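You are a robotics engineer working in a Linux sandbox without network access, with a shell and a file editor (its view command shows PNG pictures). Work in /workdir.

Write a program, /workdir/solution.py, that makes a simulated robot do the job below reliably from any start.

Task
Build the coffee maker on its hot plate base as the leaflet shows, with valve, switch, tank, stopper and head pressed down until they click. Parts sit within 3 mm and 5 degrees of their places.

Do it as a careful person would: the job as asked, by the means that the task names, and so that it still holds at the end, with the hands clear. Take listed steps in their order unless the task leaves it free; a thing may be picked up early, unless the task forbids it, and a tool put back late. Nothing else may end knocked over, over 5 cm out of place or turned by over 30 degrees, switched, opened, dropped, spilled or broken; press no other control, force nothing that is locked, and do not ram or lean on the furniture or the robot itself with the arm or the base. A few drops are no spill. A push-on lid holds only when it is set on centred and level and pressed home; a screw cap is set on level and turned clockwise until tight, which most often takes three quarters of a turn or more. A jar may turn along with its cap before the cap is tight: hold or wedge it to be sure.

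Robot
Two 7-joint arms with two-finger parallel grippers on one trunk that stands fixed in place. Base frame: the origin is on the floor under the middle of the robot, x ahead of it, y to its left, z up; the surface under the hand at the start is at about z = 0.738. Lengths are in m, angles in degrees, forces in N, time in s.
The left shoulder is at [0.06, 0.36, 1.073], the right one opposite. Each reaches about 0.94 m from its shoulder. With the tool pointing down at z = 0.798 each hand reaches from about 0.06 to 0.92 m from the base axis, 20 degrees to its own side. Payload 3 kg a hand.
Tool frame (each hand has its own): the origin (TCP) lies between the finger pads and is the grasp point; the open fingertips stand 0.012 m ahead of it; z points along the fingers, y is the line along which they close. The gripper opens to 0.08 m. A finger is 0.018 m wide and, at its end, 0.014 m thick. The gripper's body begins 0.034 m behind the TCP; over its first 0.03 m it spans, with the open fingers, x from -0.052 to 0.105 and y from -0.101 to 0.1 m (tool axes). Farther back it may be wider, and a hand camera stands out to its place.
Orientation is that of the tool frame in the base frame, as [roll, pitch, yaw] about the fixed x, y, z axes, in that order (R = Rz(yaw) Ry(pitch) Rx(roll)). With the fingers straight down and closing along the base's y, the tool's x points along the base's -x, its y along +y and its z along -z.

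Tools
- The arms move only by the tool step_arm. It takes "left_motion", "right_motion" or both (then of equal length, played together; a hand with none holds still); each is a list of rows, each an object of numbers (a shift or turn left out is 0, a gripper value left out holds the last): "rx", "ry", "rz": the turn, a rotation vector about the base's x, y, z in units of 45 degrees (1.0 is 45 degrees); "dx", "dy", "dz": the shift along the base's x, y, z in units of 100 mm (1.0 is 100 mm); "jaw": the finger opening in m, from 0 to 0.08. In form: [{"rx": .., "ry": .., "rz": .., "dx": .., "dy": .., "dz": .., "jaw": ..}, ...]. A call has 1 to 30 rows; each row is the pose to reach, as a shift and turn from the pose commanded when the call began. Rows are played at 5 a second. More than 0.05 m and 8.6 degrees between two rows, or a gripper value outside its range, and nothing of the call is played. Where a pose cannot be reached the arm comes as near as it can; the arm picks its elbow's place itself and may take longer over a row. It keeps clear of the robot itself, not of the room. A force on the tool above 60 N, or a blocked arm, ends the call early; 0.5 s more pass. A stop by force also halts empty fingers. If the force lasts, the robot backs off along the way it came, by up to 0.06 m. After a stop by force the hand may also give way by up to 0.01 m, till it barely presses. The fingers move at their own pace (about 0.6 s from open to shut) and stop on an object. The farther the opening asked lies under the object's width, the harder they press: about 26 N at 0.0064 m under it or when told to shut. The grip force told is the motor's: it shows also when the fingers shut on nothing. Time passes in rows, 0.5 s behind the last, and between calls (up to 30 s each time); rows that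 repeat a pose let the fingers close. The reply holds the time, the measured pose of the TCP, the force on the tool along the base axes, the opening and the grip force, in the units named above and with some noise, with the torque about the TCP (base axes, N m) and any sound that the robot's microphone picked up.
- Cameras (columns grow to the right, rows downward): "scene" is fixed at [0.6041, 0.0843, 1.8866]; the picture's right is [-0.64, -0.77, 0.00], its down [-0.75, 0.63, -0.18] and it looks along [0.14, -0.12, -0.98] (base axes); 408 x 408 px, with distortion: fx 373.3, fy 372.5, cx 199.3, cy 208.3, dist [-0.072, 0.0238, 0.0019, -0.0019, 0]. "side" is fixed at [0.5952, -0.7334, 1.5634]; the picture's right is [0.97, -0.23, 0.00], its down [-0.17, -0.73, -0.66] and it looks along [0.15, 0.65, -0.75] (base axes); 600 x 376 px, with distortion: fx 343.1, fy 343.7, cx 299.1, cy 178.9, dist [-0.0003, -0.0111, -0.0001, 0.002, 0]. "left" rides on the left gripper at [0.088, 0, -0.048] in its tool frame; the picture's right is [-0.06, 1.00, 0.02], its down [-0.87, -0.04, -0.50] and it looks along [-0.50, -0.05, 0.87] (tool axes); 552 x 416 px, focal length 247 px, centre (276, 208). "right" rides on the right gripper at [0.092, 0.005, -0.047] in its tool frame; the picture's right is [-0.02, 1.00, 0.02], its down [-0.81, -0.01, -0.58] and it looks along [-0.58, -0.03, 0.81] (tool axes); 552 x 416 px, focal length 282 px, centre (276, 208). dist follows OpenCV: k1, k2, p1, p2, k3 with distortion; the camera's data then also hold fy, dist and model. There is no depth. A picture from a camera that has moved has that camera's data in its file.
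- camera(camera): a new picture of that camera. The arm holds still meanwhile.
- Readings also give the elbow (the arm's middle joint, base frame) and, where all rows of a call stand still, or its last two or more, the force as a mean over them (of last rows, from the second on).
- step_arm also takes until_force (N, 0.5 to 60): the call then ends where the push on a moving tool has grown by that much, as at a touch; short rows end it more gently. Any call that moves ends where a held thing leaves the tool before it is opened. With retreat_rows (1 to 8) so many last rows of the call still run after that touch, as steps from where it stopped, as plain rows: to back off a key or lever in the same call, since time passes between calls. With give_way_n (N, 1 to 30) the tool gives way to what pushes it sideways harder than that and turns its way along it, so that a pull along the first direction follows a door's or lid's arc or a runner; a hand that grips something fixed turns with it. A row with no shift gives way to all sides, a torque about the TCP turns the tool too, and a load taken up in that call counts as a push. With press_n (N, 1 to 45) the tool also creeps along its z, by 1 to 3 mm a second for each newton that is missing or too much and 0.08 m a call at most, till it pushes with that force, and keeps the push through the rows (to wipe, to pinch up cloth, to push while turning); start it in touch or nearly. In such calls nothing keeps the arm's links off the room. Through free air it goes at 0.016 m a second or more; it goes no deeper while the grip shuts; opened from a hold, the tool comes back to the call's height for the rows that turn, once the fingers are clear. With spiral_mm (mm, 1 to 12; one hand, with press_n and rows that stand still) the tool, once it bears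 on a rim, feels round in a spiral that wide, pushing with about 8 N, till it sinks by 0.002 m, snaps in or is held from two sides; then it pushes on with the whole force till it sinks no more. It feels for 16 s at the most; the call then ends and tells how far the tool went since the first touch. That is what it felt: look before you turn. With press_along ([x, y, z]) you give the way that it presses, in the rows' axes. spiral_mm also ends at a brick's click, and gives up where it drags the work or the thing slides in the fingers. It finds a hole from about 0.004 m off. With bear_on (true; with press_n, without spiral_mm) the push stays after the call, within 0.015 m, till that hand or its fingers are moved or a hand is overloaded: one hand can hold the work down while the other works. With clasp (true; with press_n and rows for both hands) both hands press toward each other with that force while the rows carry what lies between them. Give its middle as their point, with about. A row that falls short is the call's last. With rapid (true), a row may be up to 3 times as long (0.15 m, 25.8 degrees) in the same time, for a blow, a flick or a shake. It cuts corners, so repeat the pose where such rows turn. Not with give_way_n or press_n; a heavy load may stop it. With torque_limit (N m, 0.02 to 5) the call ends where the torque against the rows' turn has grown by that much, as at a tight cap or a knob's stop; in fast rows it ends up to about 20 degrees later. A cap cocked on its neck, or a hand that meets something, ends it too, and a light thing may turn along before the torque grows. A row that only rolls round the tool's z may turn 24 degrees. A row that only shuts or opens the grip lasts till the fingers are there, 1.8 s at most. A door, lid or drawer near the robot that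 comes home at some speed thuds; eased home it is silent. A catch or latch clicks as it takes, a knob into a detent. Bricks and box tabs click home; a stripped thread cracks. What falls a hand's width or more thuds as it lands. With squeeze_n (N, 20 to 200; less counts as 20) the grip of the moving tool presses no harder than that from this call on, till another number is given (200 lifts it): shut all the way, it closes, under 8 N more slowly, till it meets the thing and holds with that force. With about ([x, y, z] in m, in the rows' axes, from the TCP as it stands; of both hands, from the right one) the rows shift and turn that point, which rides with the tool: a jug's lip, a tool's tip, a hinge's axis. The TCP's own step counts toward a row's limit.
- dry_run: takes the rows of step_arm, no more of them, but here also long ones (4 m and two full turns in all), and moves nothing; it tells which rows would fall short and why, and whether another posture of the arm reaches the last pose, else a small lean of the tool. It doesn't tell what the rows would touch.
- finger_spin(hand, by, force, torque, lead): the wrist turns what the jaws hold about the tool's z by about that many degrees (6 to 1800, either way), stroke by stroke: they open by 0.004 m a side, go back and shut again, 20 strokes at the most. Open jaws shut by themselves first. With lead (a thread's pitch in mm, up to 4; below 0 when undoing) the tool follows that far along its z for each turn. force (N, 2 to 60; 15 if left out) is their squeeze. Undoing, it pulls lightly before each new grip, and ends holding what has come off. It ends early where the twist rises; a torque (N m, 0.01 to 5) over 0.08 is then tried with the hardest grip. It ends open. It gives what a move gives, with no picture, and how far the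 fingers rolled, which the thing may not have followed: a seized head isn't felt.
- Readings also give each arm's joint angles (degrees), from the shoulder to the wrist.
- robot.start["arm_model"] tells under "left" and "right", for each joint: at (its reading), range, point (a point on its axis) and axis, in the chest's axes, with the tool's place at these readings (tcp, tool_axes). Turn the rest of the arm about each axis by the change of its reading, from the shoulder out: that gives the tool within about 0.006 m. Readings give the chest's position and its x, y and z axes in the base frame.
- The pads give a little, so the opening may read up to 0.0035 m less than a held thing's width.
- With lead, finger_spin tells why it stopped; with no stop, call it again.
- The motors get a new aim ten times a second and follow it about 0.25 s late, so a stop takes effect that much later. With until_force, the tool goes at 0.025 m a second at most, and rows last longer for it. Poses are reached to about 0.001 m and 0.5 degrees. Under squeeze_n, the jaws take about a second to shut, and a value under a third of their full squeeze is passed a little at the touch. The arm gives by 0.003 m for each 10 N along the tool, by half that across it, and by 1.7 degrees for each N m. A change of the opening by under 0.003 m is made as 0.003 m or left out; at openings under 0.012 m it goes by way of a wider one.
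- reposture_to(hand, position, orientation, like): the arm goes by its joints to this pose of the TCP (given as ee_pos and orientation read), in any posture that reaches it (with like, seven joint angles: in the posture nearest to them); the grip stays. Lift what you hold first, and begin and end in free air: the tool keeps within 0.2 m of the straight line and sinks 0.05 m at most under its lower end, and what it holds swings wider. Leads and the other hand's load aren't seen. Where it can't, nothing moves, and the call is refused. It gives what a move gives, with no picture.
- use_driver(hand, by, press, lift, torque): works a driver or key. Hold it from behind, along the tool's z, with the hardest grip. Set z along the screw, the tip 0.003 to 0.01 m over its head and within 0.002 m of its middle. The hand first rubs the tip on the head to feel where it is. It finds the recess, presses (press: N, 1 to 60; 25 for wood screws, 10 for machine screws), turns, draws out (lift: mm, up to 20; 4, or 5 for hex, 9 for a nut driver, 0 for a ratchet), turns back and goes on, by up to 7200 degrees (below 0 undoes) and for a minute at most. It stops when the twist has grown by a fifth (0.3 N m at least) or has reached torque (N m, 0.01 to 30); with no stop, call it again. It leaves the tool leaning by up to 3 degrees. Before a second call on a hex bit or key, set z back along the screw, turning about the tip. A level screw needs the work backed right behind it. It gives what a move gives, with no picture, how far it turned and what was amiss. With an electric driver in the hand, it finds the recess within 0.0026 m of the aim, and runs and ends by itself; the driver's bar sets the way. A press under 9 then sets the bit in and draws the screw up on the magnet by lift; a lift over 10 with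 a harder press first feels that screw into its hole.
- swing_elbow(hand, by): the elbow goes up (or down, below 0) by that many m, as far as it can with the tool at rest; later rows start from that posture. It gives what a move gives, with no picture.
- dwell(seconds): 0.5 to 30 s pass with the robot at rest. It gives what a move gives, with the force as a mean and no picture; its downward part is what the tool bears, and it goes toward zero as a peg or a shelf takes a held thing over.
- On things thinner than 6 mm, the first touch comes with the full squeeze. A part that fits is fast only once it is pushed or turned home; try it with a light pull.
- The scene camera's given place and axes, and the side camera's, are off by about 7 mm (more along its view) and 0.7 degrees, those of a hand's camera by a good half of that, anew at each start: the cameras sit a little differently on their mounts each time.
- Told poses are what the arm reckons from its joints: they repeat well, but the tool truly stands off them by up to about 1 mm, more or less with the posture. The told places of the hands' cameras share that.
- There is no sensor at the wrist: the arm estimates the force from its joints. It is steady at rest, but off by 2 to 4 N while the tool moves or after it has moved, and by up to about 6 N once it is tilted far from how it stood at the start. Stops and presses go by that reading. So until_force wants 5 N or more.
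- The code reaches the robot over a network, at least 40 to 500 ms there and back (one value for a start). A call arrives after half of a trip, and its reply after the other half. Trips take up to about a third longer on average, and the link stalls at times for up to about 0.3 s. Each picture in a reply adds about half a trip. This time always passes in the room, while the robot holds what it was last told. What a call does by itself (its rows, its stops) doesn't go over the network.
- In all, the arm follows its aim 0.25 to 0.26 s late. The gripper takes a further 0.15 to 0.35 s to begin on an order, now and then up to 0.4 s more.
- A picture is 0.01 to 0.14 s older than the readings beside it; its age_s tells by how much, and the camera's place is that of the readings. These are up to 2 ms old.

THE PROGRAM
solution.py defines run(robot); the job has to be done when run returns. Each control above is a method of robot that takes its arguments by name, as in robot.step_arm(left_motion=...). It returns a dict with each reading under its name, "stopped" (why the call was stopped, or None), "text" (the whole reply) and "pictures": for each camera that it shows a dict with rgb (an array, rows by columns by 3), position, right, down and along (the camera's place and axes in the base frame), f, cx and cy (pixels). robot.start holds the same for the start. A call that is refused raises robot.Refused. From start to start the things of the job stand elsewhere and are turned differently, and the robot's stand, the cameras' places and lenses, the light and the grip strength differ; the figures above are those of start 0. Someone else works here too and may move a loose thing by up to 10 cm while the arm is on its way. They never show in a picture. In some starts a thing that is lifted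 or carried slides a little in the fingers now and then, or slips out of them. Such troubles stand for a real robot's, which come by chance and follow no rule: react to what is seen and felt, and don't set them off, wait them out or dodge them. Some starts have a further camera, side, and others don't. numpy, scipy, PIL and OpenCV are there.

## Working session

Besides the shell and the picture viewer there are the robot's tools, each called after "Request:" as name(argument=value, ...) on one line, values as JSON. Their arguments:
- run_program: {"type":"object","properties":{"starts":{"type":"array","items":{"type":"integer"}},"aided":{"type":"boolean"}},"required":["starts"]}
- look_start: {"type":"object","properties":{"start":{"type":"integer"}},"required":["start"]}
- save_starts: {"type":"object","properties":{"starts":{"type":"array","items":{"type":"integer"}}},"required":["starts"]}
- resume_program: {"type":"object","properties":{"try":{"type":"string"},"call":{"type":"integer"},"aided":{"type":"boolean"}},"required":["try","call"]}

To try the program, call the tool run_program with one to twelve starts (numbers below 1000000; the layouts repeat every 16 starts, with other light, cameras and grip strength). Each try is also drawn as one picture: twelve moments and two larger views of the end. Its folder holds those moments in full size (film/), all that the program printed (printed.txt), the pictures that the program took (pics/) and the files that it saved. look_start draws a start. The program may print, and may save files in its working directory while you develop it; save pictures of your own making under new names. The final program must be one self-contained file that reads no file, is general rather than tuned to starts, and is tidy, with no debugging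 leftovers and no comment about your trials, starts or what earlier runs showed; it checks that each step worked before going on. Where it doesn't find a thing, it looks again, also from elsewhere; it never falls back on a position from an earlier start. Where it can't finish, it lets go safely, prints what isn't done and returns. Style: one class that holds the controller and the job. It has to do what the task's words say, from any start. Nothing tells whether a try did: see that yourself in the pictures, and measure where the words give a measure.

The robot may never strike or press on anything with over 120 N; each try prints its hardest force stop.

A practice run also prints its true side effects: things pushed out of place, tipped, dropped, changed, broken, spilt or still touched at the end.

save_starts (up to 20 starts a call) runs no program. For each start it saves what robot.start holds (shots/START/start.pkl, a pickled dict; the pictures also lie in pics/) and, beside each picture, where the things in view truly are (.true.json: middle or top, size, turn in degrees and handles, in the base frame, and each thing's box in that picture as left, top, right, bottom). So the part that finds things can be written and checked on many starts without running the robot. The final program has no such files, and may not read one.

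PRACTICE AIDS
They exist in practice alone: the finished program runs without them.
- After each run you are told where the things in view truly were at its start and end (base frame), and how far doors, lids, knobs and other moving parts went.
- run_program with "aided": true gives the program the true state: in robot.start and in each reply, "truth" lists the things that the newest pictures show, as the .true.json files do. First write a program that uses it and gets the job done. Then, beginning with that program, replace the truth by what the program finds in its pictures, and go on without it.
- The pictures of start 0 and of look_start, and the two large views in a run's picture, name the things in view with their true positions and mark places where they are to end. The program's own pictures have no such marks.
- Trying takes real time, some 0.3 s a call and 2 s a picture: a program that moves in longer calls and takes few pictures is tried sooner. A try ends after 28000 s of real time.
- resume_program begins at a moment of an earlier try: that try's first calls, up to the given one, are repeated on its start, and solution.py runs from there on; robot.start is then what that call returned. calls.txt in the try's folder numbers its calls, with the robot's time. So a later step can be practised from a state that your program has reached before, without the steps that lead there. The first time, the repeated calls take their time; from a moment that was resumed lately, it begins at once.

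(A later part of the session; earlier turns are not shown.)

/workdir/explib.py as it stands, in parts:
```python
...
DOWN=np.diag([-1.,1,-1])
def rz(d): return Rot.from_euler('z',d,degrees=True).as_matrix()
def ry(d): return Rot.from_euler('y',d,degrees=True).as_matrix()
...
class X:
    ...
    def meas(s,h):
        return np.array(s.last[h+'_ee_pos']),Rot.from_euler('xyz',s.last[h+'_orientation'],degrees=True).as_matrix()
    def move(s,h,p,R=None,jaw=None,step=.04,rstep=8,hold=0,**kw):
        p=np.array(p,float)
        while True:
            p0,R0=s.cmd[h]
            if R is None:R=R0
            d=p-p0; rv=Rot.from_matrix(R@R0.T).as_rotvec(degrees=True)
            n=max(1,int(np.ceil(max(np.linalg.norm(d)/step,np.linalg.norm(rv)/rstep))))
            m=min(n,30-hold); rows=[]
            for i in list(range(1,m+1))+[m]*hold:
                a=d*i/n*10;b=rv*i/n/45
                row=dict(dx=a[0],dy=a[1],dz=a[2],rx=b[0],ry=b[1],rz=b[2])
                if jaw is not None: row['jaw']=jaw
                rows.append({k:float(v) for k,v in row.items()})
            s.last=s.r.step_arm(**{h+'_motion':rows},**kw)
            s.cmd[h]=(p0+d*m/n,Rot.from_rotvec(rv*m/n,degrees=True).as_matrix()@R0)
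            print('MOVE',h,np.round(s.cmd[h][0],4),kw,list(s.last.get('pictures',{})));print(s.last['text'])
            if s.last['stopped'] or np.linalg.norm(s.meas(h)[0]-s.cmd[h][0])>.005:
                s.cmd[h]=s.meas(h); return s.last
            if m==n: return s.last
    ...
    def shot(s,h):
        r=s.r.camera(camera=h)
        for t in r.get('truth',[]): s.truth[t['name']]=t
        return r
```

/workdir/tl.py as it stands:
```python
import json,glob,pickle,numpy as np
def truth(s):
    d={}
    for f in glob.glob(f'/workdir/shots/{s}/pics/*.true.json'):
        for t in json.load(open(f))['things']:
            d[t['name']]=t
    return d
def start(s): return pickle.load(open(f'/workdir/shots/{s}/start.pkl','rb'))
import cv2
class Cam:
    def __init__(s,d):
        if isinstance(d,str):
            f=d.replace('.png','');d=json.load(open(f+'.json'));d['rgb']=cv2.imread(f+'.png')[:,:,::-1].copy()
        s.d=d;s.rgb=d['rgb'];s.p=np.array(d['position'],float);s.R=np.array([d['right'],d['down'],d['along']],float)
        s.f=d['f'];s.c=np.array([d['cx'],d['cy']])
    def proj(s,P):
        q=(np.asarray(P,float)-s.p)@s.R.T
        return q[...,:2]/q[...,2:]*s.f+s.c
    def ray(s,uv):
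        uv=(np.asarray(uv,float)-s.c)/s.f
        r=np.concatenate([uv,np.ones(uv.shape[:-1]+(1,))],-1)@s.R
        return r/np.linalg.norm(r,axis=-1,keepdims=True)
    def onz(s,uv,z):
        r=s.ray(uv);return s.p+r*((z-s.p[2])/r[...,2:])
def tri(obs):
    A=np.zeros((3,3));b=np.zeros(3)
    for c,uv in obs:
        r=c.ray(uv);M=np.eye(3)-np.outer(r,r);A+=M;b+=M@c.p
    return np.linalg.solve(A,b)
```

View /workdir/pics/m.png

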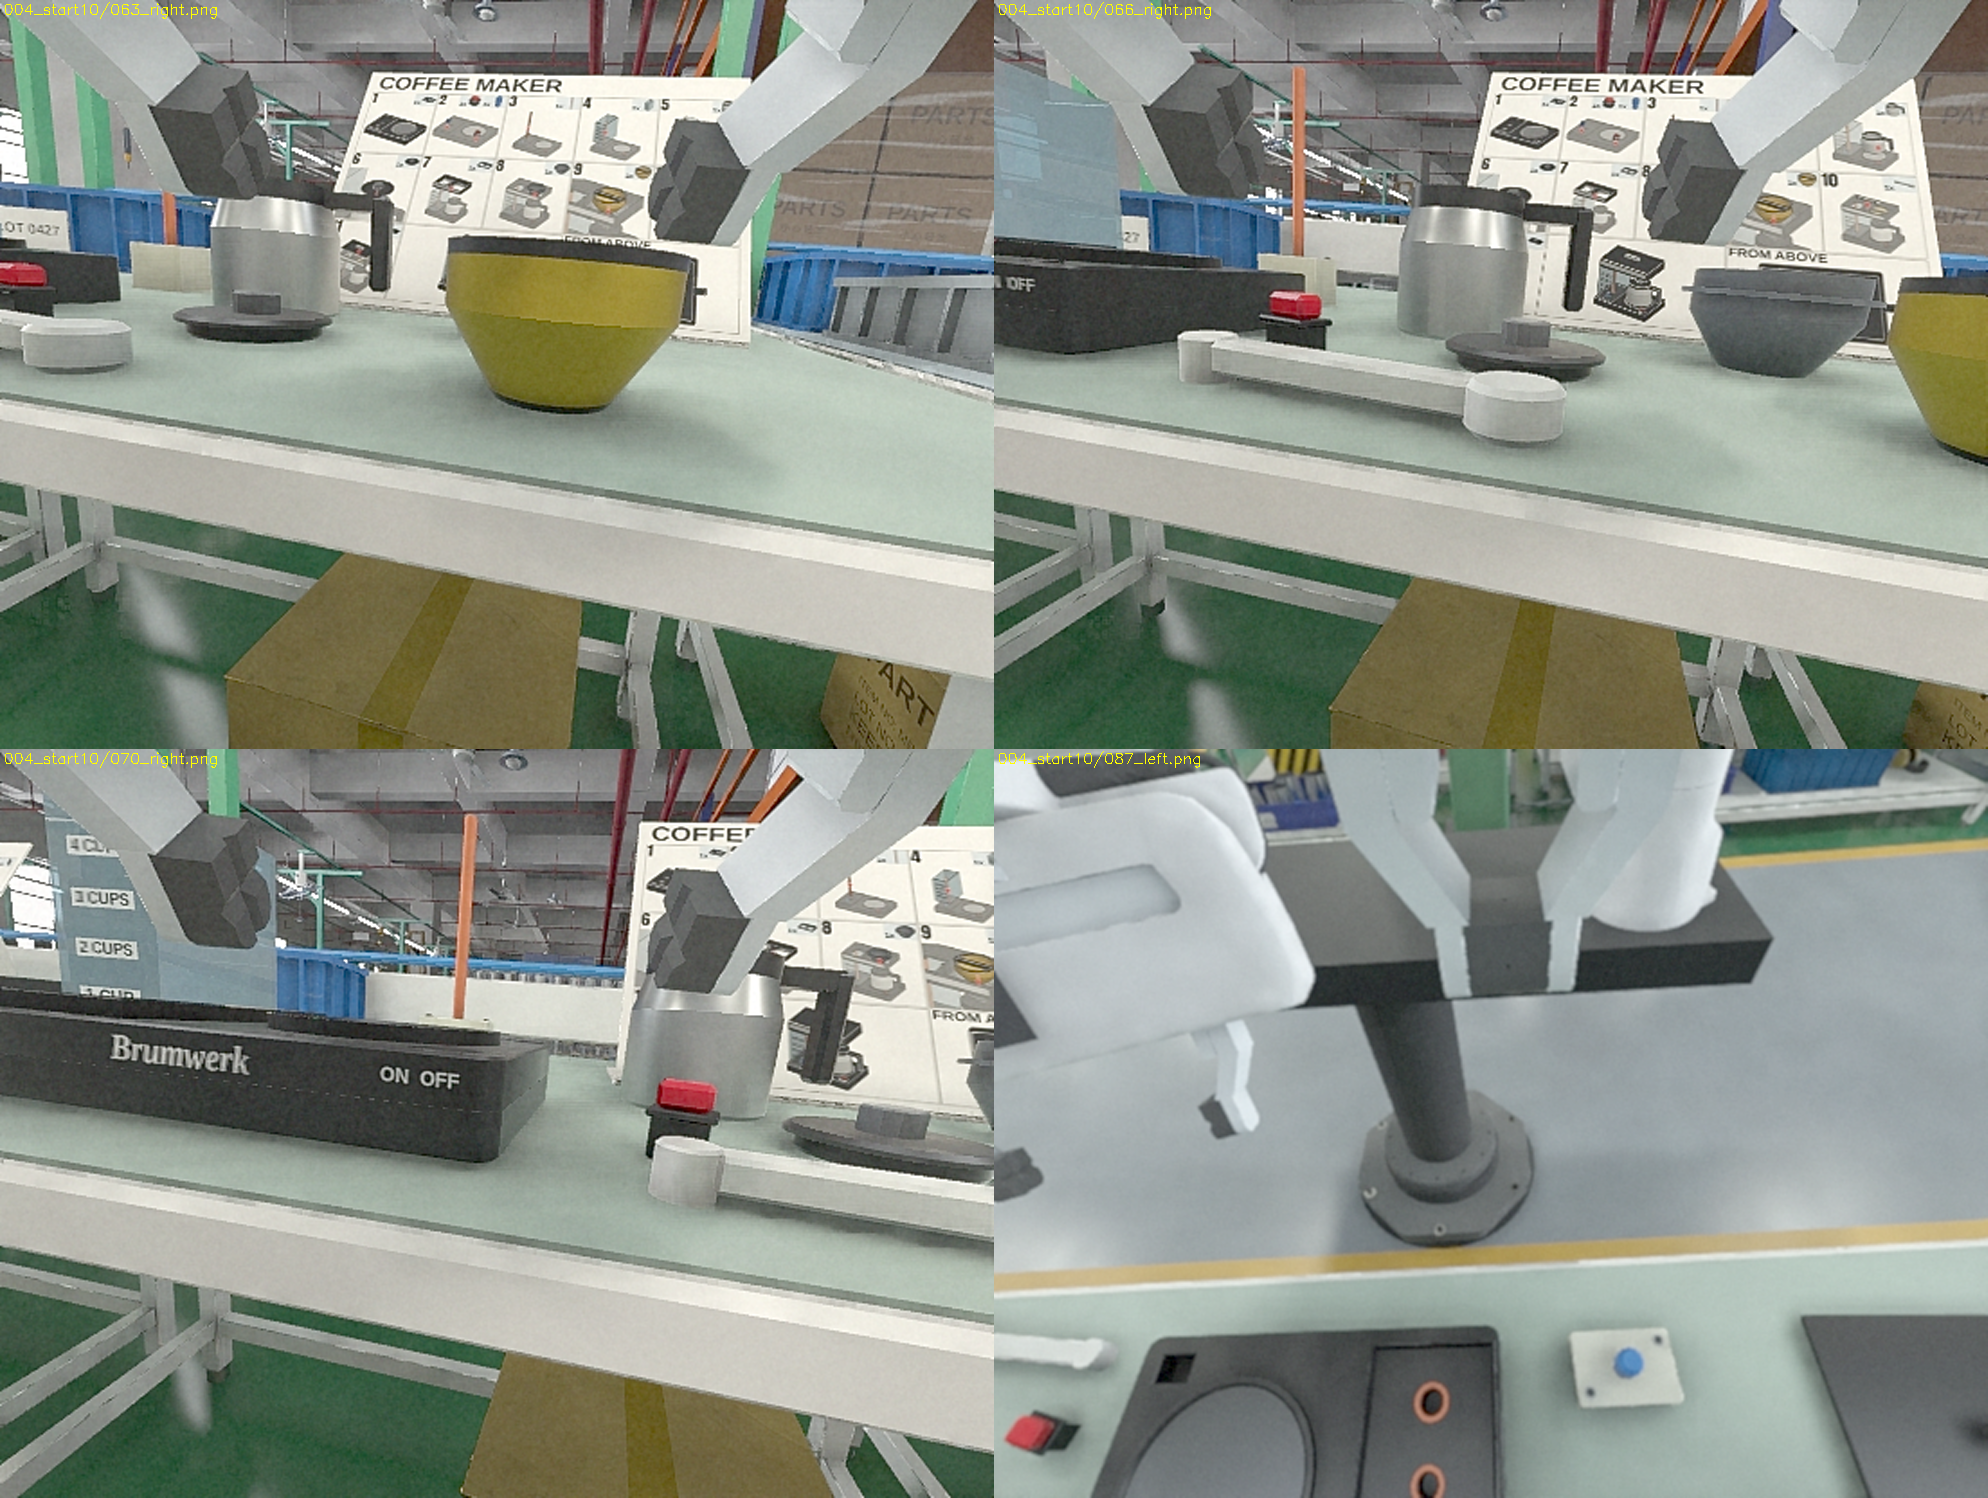

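```bash
cd /workdir; sed -i "s/;print(s.last\['text'\])/;print('   ',s.last[h+'_ee_pos'],s.last[h+'_orientation'],s.last[h+'_joint angles'],s.last['stopped'])/" explib.py; cat explib.py > solution.py; cat >> solution.py <<'E'
def run(robot):
    x=X(robot)
    x.move('right',[.6,-.02,1.06],rz(90)@ry(-45)@DOWN)
    for yaw,jaw in((0,.08),(-90,.08),(-90,0),(90,.02)):
        x.move('left',[.6,.16,1.0],rz(yaw)@DOWN,jaw=jaw,hold=4); x.shot('right')
    x.shot('left')
    print(x.last['text'])
E
```

```text
(no output)
```

Request:
run_program(starts=[10])

```text
start 10: the program ran to its end; ended at 20 s after 10 calls; force stops 0; side effects: none; picture: runs/006_start10/film.png
truly, at the start (base frame, m): hot plate base middle [0.651, 0.054, 0.755], turned -90.0 degrees; riser tube middle [0.857, 0.046, 0.839], turned -89.0 degrees; steel jug middle [0.776, -0.159, 0.782], turned -79.0 degrees; filter cone middle [0.761, -0.333, 0.764], turned -75.0 degrees; mesh filter middle [0.619, -0.365, 0.762], turned -122.0 degrees; spray arm middle [0.578, -0.161, 0.743], turned -96.0 degrees; top cover middle [0.638, 0.444, 0.748], turned -92.0 degrees; inlet valve middle [0.599, 0.231, 0.755], turned -89.0 degrees; rocker switch middle [0.625, -0.11, 0.749], turned -105.0 degrees; water tank middle [0.746, 0.216, 0.813], turned -84.0 degrees; jug stopper middle [0.672, -0.2, 0.747], turned -72.0 degrees; brew head middle [0.806, 0.463, 0.759], turned -90.0 degrees; leaflet middle [0.96, -0.297, 0.865], turned -88.0 degrees
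truly, at the end (base frame, m): hot plate base middle [0.651, 0.054, 0.755], turned -90.0 degrees; riser tube middle [0.857, 0.046, 0.839], turned -89.0 degrees; steel jug middle [0.776, -0.159, 0.782], turned -79.0 degrees; filter cone middle [0.761, -0.333, 0.764], turned -75.0 degrees; mesh filter middle [0.619, -0.365, 0.762], turned -122.0 degrees; spray arm middle [0.578, -0.161, 0.743], turned -96.0 degrees; top cover middle [0.638, 0.444, 0.748], turned -92.0 degrees; inlet valve middle [0.599, 0.231, 0.755], turned -89.0 degrees; rocker switch middle [0.625, -0.11, 0.749], turned -105.0 degrees; water tank middle [0.746, 0.216, 0.813], turned -84.0 degrees; jug stopper middle [0.672, -0.2, 0.747], turned -72.0 degrees; brew head middle [0.806, 0.463, 0.759], turned -90.0 degrees
MOVE right [ 0.6  -0.02  1.06] {} []
    [0.6004, -0.0196, 1.06] [179.8, 45.0, -89.9] [6.7, 10.6, 18.8, 114.9, 53.7, 47.9, -100.5] None
MOVE left [0.6  0.16 1.  ] {} []
    [0.5997, 0.1599, 0.9997] [-180.0, 0.0, 180.0] [11.1, 9.2, 9.5, 117.9, -1.9, 52.9, 21.6] None
MOVE left [0.6  0.16 1.  ] {} []
    [0.6002, 0.1601, 1.0002] [180.0, -0.1, 90.1] [4.9, 9.5, 16.0, 117.7, -3.4, 53.2, -67.2] None
MOVE left [0.6  0.16 1.  ] {} []
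    [0.6002, 0.1601, 1.0002] [180.0, -0.1, 90.1] [4.9, 9.5, 16.0, 117.7, -3.4, 53.2, -67.2] None
MOVE left [0.6  0.16 1.  ] {} []
    [0.5999, 0.1598, 1.0001] [-179.9, 0.0, -90.2] [17.4, 9.1, 3.1, 117.9, -0.7, 52.9, 110.7] None
time: 19.5
left_ee_pos: [0.5999, 0.1598, 1.0001]
left_orientation: [-179.9, 0.0, -90.2]
left_wrist_force: [-0.6, 1.4, 1.0]
left_mean force: [-0.54, 1.5, 1.09]
left_wrist_torque: [-0.3, 0.01, -0.01]
left_width: 0.0201
left_finger_force: 0.2
left_joint angles: [17.4, 9.1, 3.1, 117.9, -0.7, 52.9, 110.7]
left_elbow: [0.1841, 0.3171, 1.3719]
right_ee_pos: [0.6004, -0.0198, 1.0604]
right_orientation: [179.8, 45.1, -90.2]
right_wrist_force: [2.3, -0.3, 0.9]
right_mean force: [2.33, -0.27, 0.95]
right_wrist_torque: [0.03, 0.29, 0.24]
right_width: 0.0801
right_finger_force: 0.0
right_joint angles: [6.7, 10.5, 18.8, 114.9, 53.8, 47.9, -100.4]
right_elbow: [0.1901, -0.318, 1.3691]
left joints allow a turn about the tool's z of: [320.0, -10.0]
chest position: [-0.0, -0.0, 1.073]
chest axes: [[1.0, 0.0, 0.0], [0.0, 1.0, 0.0], [0.0, 0.0, 1.0]]
```

```bash
cd /workdir; python3 -c "
from tl import *
fs=sorted(glob.glob('runs/00[56]*/pics/*right.png'))[1:]
print(fs)
ims=[]
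for f in fs:
    c=Cam(f)
    X,Z=np.meshgrid(np.arange(-.15,.15,1/3000),np.arange(.19,-.03,-1/3000))
    uv=c.proj(np.stack([X+.6,X*0+.16,Z+1],-1)).astype(np.float32)
    im=cv2.remap(c.rgb,uv[...,0],uv[...,1],cv2.INTER_CUBIC)
    for a in range(-140,150,20):
        for b in range(-20,190,20): cv2.circle(im,(450+3*a,570-3*b),3 if a*b==0 else 1,(255,0,0),-1)
    ims.append(im)
cv2.imwrite('pics/m.png',np.vstack([np.hstack(ims[:2]),np.hstack(ims[2:])])[...,::-1])
"
```

```text
['runs/006_start10/pics/004_right.png', 'runs/006_start10/pics/006_right.png', 'runs/006_start10/pics/009_right.png', 'runs/006_start10/pics/012_right.png']
```

View /workdir/pics/m.png

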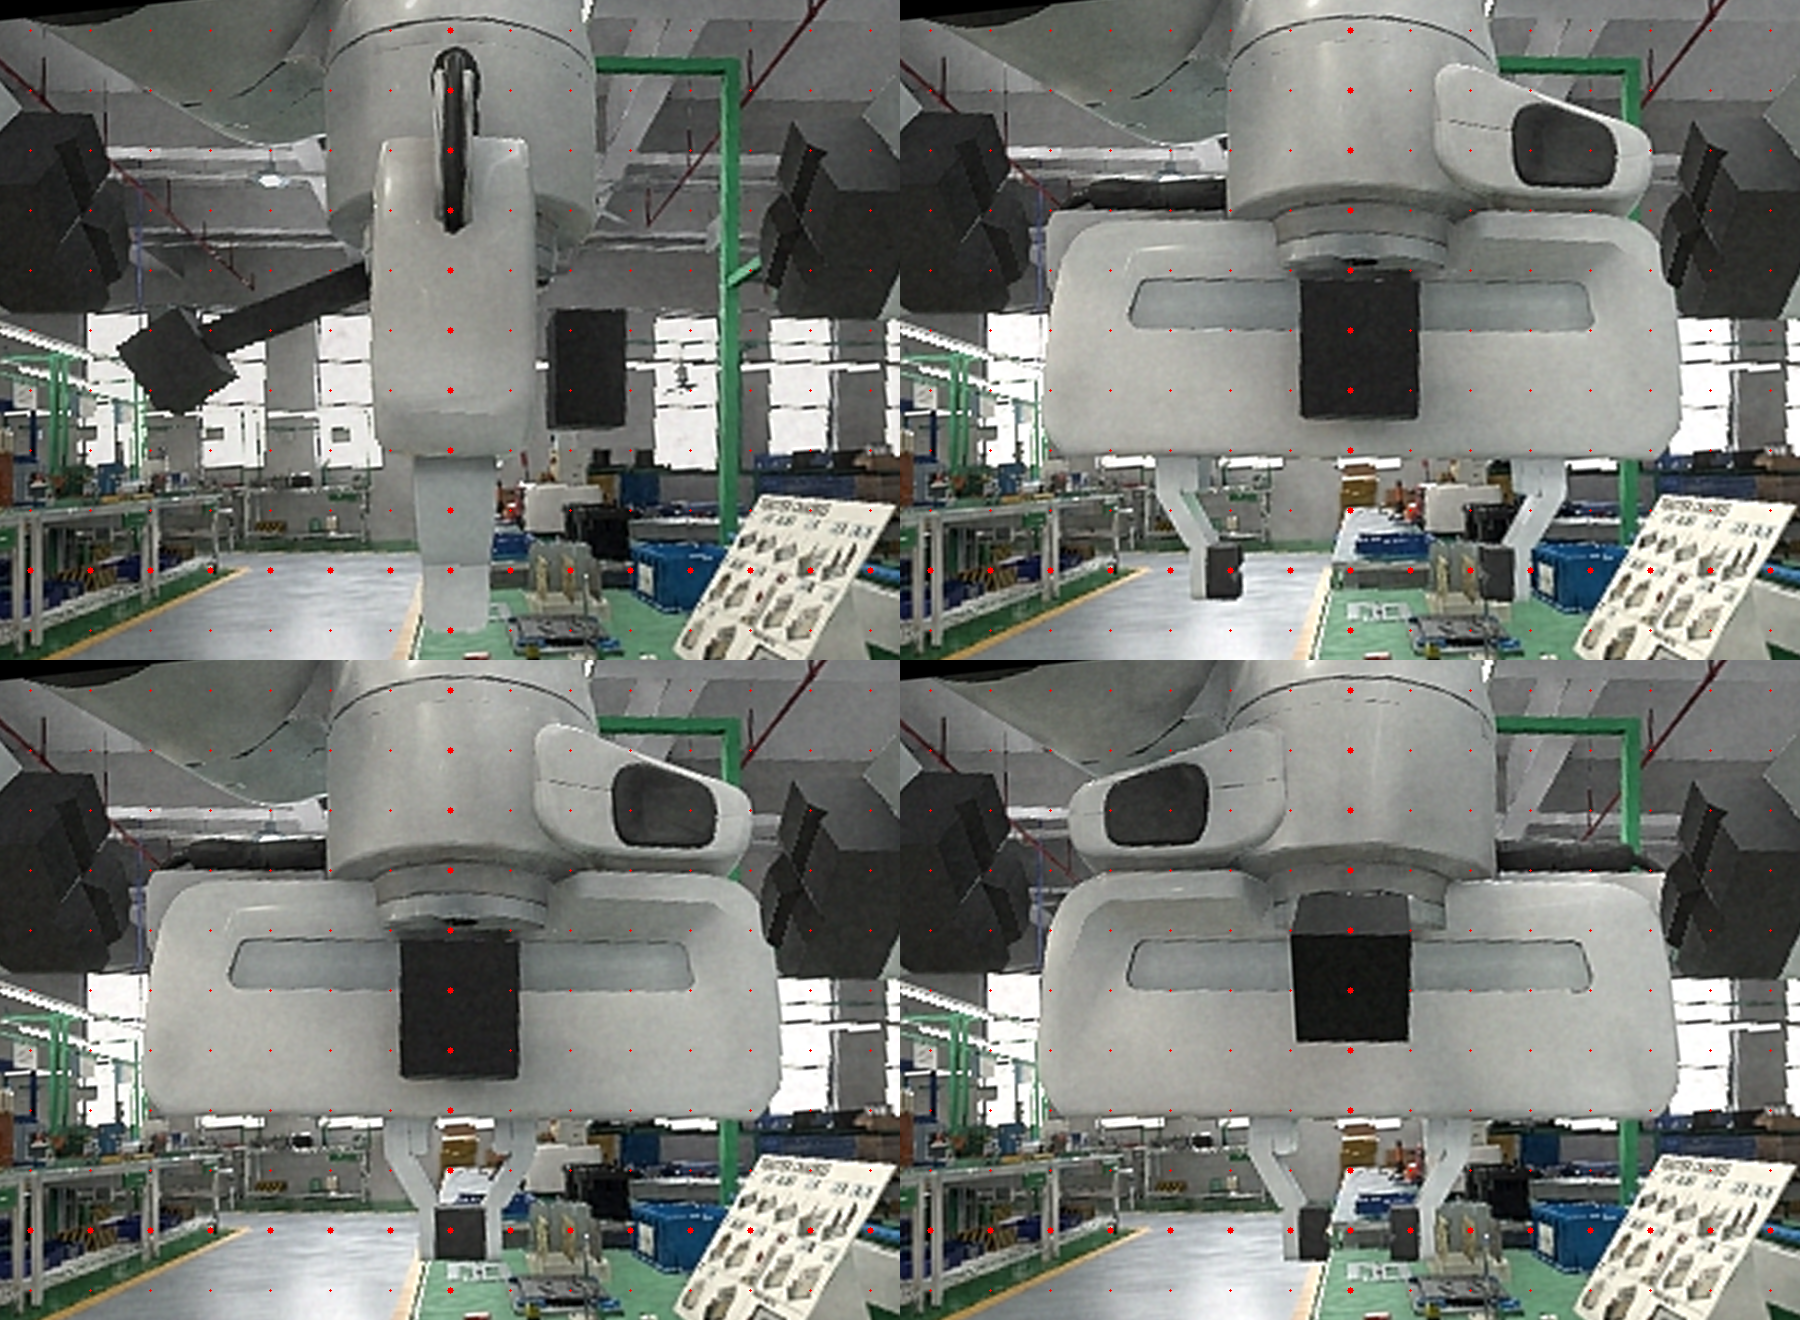

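```bash
cd /workdir
cat > cal0.py <<'E'
from tl import *
from scipy.optimize import least_squares
from scipy.spatial.transform import Rotation as Rot
fs=sorted(glob.glob('runs/00[34]*/pics/*left.png')+glob.glob('runs/00[34]*/pics/*right.png'))
c=Cam('runs/003_start10/pics/044_right.png')
P0=np.array([c.onz([551-(x-994)/1.8,415-(y-749)/1.8],.767) for x,y in((1299,1103),(1278,1212))])
obs=[]
for f in fs:
    c=Cam(f);im=c.rgb.astype(float)
    o=(im[...,0]-im[...,1]*.5-im[...,2]*.5)/(im.sum(-1)+30)
    for j,P in enumerate(P0):
        if (P-c.p)@c.R[2]<.05 or (c.p[2]-P[2])/np.linalg.norm(c.p-P)<.5: continue
        uv=c.proj(P)
        cs,hi=cv2.findContours((o>.12).astype(np.uint8),cv2.RETR_CCOMP,cv2.CHAIN_APPROX_NONE)
        for k,cc in enumerate(cs):
            if hi[0][k][2]>=0 and len(cc)>20 and np.linalg.norm(cc.mean((0,1))-uv)<14:
                m=cv2.moments(cc);obs.append((c,'left' in f,j,np.array([m['m10'],m['m01']])/m['m00']+.5,f))
def res(x):
    r=[]
    for c,l,j,uv,f in obs:
        m=x[6+6*l:12+6*l];q=Rot.from_rotvec(m[3:]).apply((x[3*j:3*j+3]-c.p)@c.R.T)+m[:3]
        r+=list(q[:2]/q[2]*c.f+c.c-uv)
    return np.r_[r,x[6:]/np.array(([.005]*3+[.008]*3)*2)*.3]
s=least_squares(res,np.r_[P0.ravel(),np.zeros(12)],loss='soft_l1',x_scale=.001)
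np.set_printoptions(precision=4,suppress=True,linewidth=150)
print(s.x[:6],s.x[6:12],s.x[12:]);print(len(obs),np.round(s.fun,1))
np.save('mount10.npy',s.x[6:])
E
python3 cal0.py
```

```text
[0.6509 0.1209 0.7689 0.6157 0.1208 0.769 ] [-0.0028  0.0023 -0.0027 -0.0023 -0.0009  0.0015] [ 0.0033 -0.0008  0.0043  0.0067 -0.0039 -0.0001]
35 [ 0.1 -0.4 -0.   0.   0.   0.1 -0.1  0.3  0.1 -0.2 -0.1 -0.1 -0.2 -0.3 -0.2 -0.   0.   0.2  0.  -0.   0.2 -0.  -0.   0.1 -0.2 -0.1 -0.8 -0.2  0.1
  0.3  0.2 -0.1  0.2 -0.1  0.  -0.  -0.1 -0.   0.1 -0.1  0.2  0.   0.4  0.  -0.1 -0.1 -0.1 -0.1  0.   0.1  0.1  0.3  0.1 -0.1  0.   0.1  0.1  0.2
 -0.  -0.   0.1  0.2 -0.1  0.2 -0.2 -0.1 -0.2 -0.1  0.   0.1 -0.2  0.1 -0.2 -0.1 -0.   0.1  0.2 -0.   0.3  0.3 -0.1 -0. ]
```

```bash
cd /workdir; cat > rect.py <<'E'
from tl import *
from scipy.spatial.transform import Rotation as Rot
M=np.load('mount10.npy').reshape(2,6)
def cal(f):
    f=glob.glob(f'/workdir/runs/{f[:3]}*/pics/{f[4:]}_*.png')[0]
    c=Cam(f);m=M[int('left' in f)];c.R=Rot.from_rotvec(m[3:]).as_matrix()@c.R;c.p=c.p-c.R.T@m[:3];c.c=c.c-.5;return c
T=truth(10);Z0=.7353
def rect(f,name,mode,level,a0,a1,b0,b1,k,grid=10,off=(0,0)):
    c=cal(f);t=T[name];R=Rot.from_euler('z',t['yaw'],degrees=True).as_matrix();o=np.r_[t['centre'][:2],Z0]+R@np.r_[off,0]/1000
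    A,B=np.meshgrid(np.arange(a0,a1,1/k),np.arange(b1,b0,-1/k))
    if mode=='f':
        d=o-c.p;R=Rot.from_euler('z',np.arctan2(d[1],d[0])-np.pi/2).as_matrix()
    P={'z':(A,B,A*0+level),'y':(A,A*0+level,B),'f':(A,A*0+level,B),'x':(A*0+level,A,B)}[mode]
    uv=c.proj(np.stack(P,-1)/1000@R.T+o).astype(np.float32)
    im=cv2.remap(((c.rgb/255)**.55*255).astype(np.uint8),uv[...,0],uv[...,1],cv2.INTER_CUBIC)
    for a in range(-(-a0//grid)*grid,a1,grid):
        cv2.putText(im,str(a),(int((a-a0)*k)-8,12),0,.35,(255,255,0))
        for b in range(-(-b0//grid)*grid,b1,grid):
            cv2.circle(im,(int((a-a0)*k),int((b1-b)*k)),2 if a*b==0 else 1,(255,0,0),-1)
            cv2.putText(im,str(b),(0,int((b1-b)*k)+4),0,.35,(255,255,0))
    return im
def sheet(rows,out='/workdir/pics/m.png'):
    rs=[]
    for r in rows:
        H=max(i.shape[0] for i in r);rs.append(np.hstack([cv2.copyMakeBorder(i,0,H-i.shape[0]+3,0,3,0) for i in r]))
    W=max(i.shape[1] for i in rs)
    cv2.imwrite(out,np.vstack([cv2.copyMakeBorder(i,0,0,0,W-i.shape[1],0) for i in rs])[...,::-1])
E
python3 -c "
from rect import *
sheet([[rect('004/063','mesh filter','f',0,-50,50,-8,62,5),rect('004/066','filter cone','f',0,-60,60,-8,62,5),rect('004/066','steel jug','y',0,-50,95,-8,105,4,off=(-20,0))],
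[rect('004/070','rocker switch','y',-7,-20,20,-4,34,9,5),rect('004/066','jug stopper','f',0,-45,45,-8,30,7),rect('004/066','spray arm','y',0,-75,75,-8,24,5)],
[rect('004/070','hot plate base','y',-62,-20,115,-8,50,5),rect('003/065','top cover','y',-62,-110,0,-8,30,5),rect('003/065','brew head','y',-62,-110,110,-8,55,3)],
[rect('003/051','brew head','x',-32,-30,30,0,50,6),rect('003/054','brew head','x',-32,-30,30,0,50,6),rect('003/060','brew head','y',-10,-60,0,0,50,6),rect('003/048','inlet valve','f',0,-20,20,0,50,6),rect('003/032','riser tube','y',-20,-40,40,-5,60,5)]])
"
```

```text
(no output)
```

View /workdir/pics/m.png

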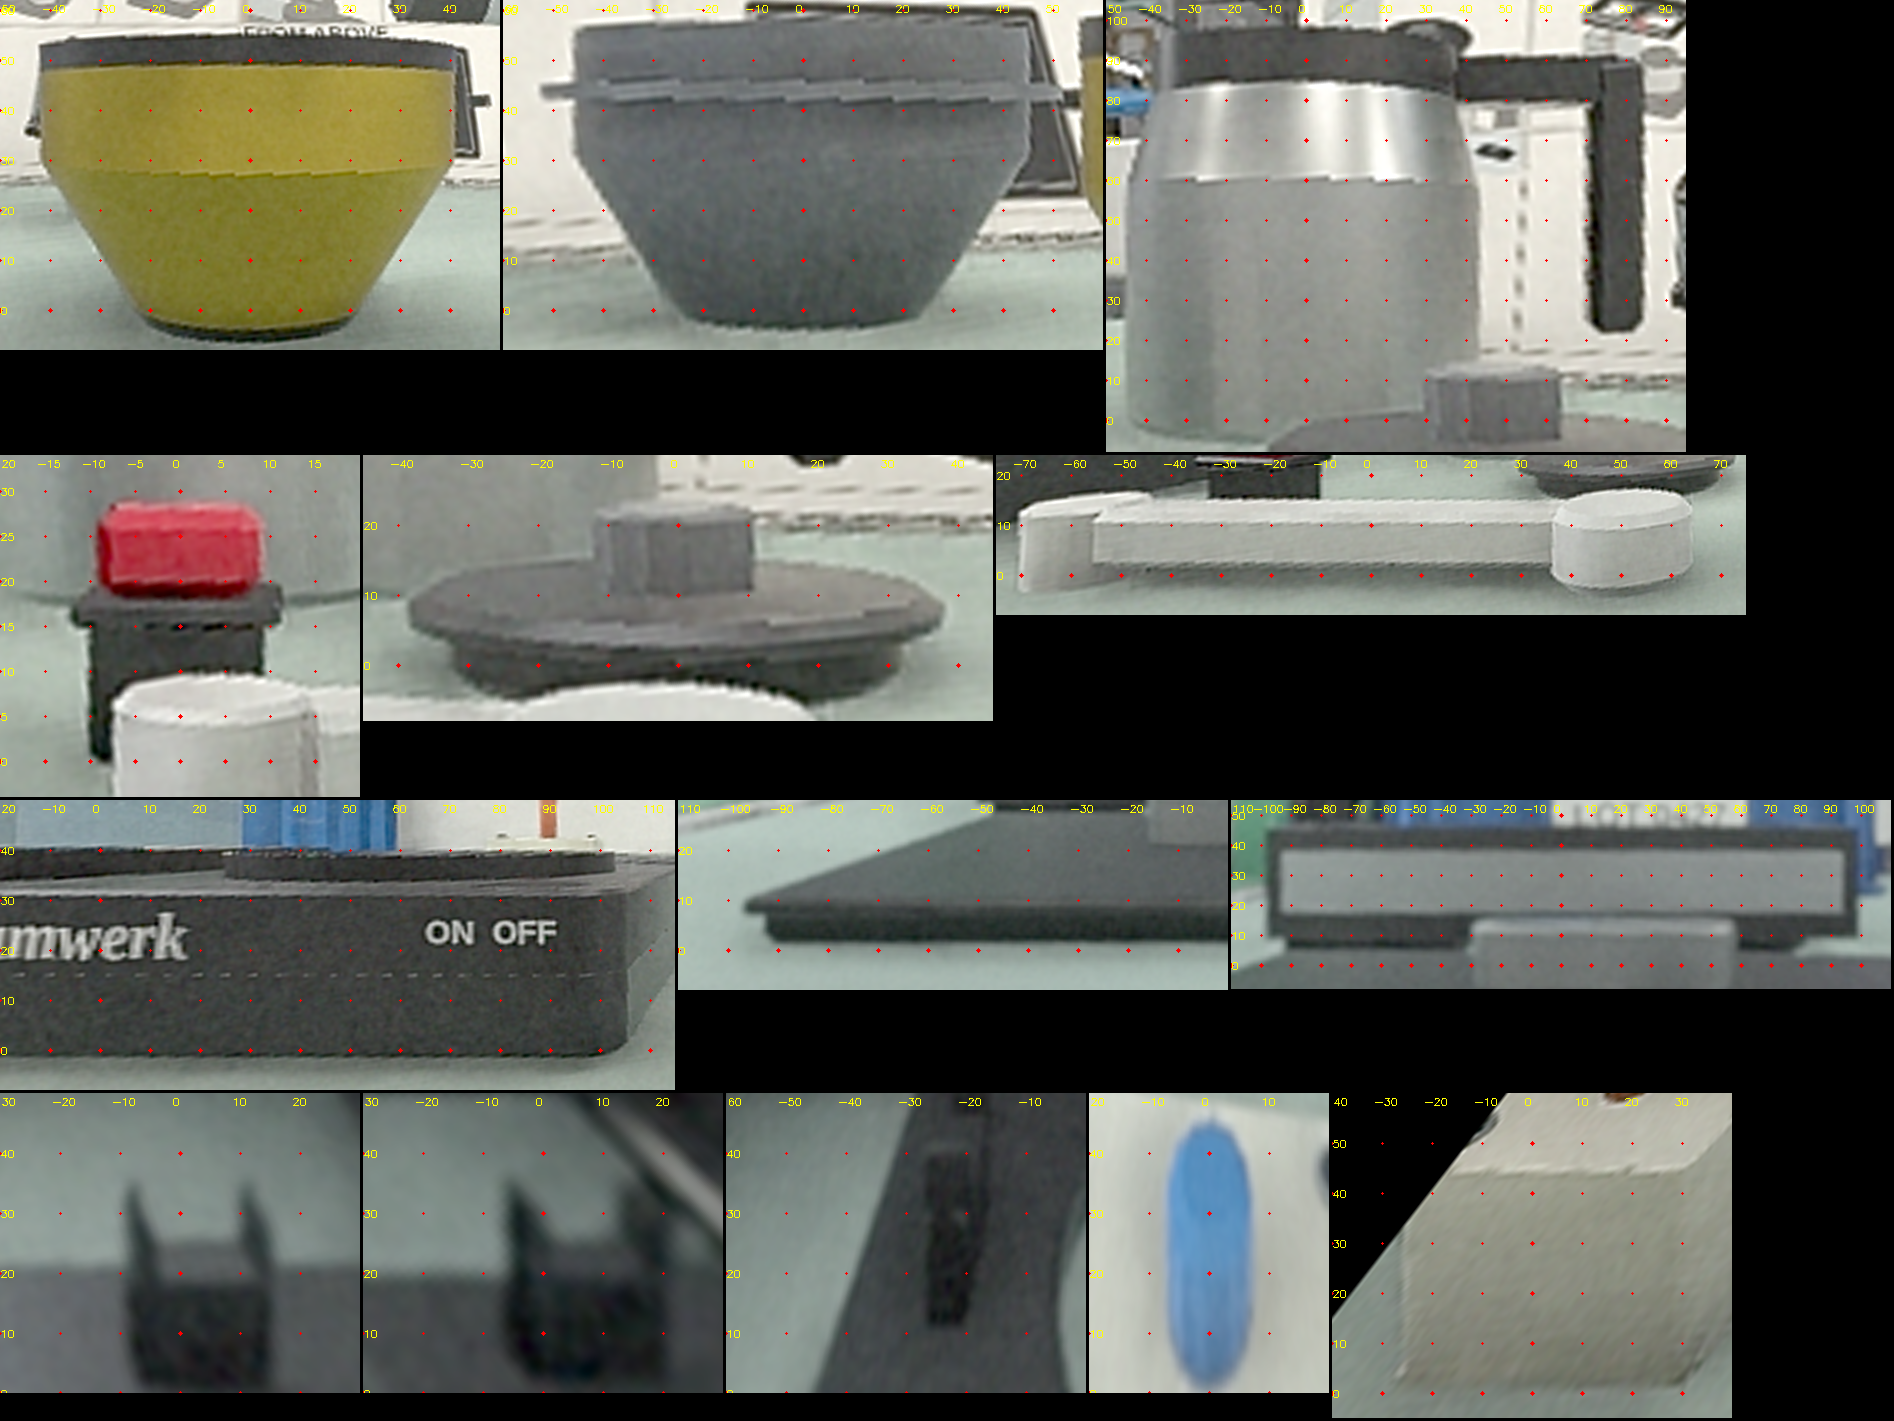

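```bash
cd /workdir; python3 -c "
from rect import *
sheet([[rect('003/044','hot plate base','z',33,-115,115,-80,80,4),rect('003/058','brew head','z',10,-115,115,-80,80,4)],
[rect('003/032','steel jug','z',93,-45,90,-45,45,4,off=(-20,0)),rect('003/029','filter cone','z',57,-55,55,-55,55,4),rect('003/027','mesh filter','z',53,-45,45,-45,45,4),rect('003/032','jug stopper','z',23,-45,45,-45,45,4)],
[rect('003/034','spray arm','z',15,-70,70,-20,20,4),rect('003/034','rocker switch','z',28,-20,20,-20,20,6,5),rect('003/051','water tank','z',2,-40,40,-70,30,4),rect('003/051','water tank','z',156,-40,40,-70,70,3),rect('003/048','inlet valve','z',16,-40,40,-30,30,4)]],'pics/m2.png')
"
```

```text
(no output)
```

View /workdir/pics/m2.png

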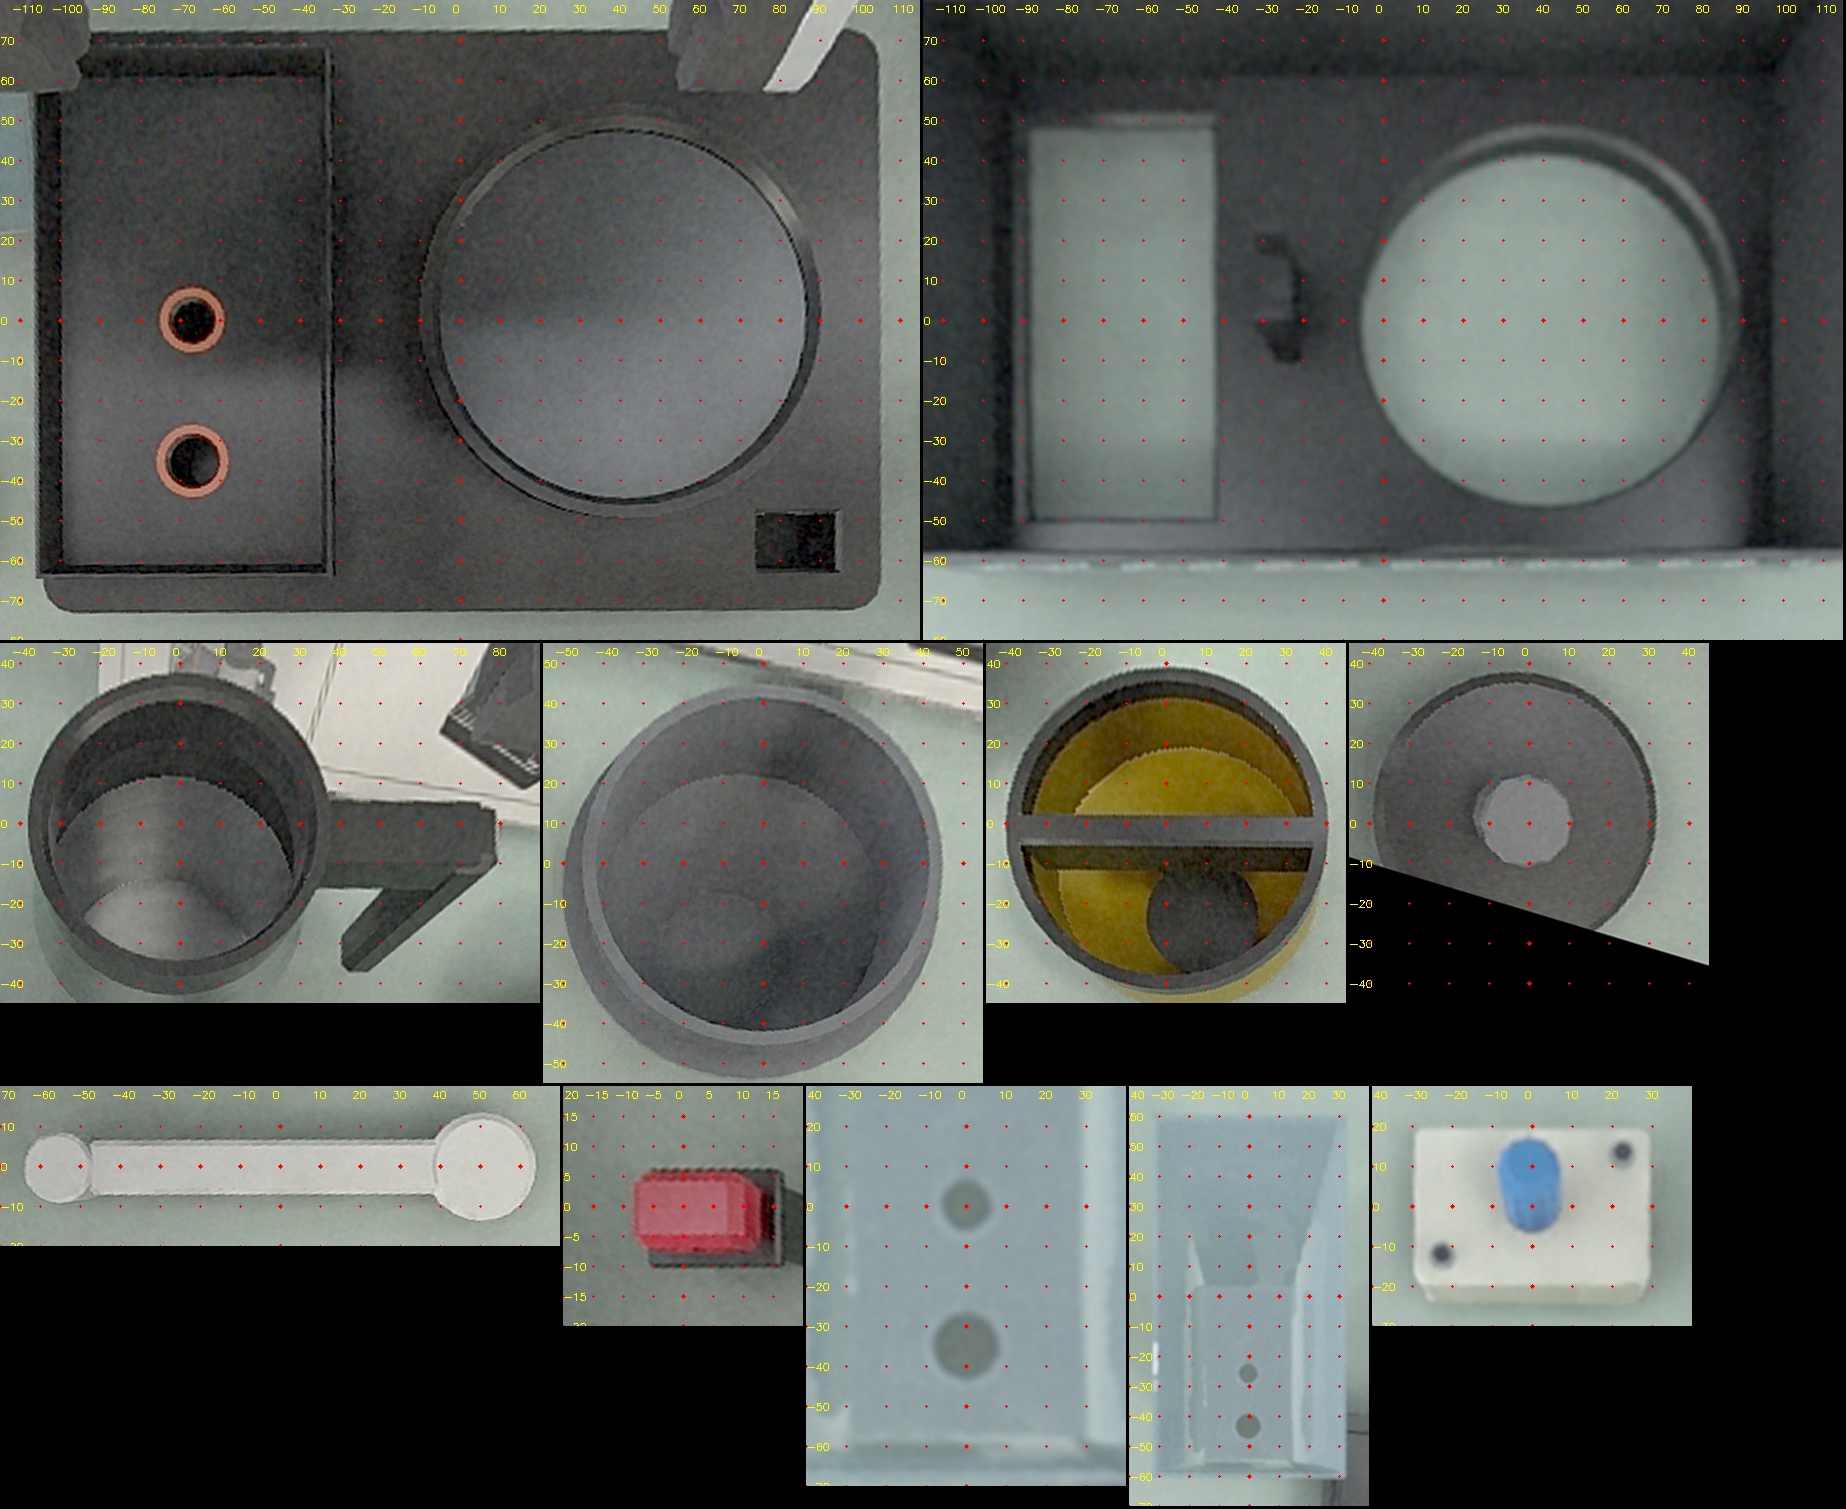

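```bash
cd /workdir
mkdir -p src; cat > src/survey0.py <<'E'
def run(robot):
    x=X(robot); out=[]
    def shot(h):
        r=x.shot(h); out.append((h,r))
    x.move('left',[.5,.42,1.1],DOWN); x.move('right',[.5,-.36,1.1],DOWN)
    shot('scene')
    for h,sg in(('right',1),('left',-1)):
        for p,yaw,tilt in [((.68,-.16,1.05),-70,0),((.6,-.28,1.08),0,15),((.62,-.02,1.03),0,10),((.70,-.08,1.03),90,0),((.70,0,1.02),180,-20),((.76,-.28,1.06),180,-25)]:
            p=np.array(p); p[1]=p[1]*sg+(.12 if sg<0 else 0)
            R=ry(tilt)@rz(yaw*sg)@DOWN
            x.move(h,p,R,hold=2,step=.048,rstep=8.4); shot(h)
        x.move(h,[.6,-.36*sg,1.1],rz(90*sg)@DOWN)
        if sg>0:
            x.last=robot.reposture_to(hand=h,position=[.48,-.38,1.1],orientation=[180,0,180],like=[0,-20,0,135,0,65,0]); x.cmd[h]=x.meas(h)
    pickle.dump((robot.start,out),open('survey.pkl','wb'))
    print(x.last['right_joint angles'])
E
cat explib.py src/survey0.py | grep -v "print('MOVE" > solution.py
```

```text
(no output)
```

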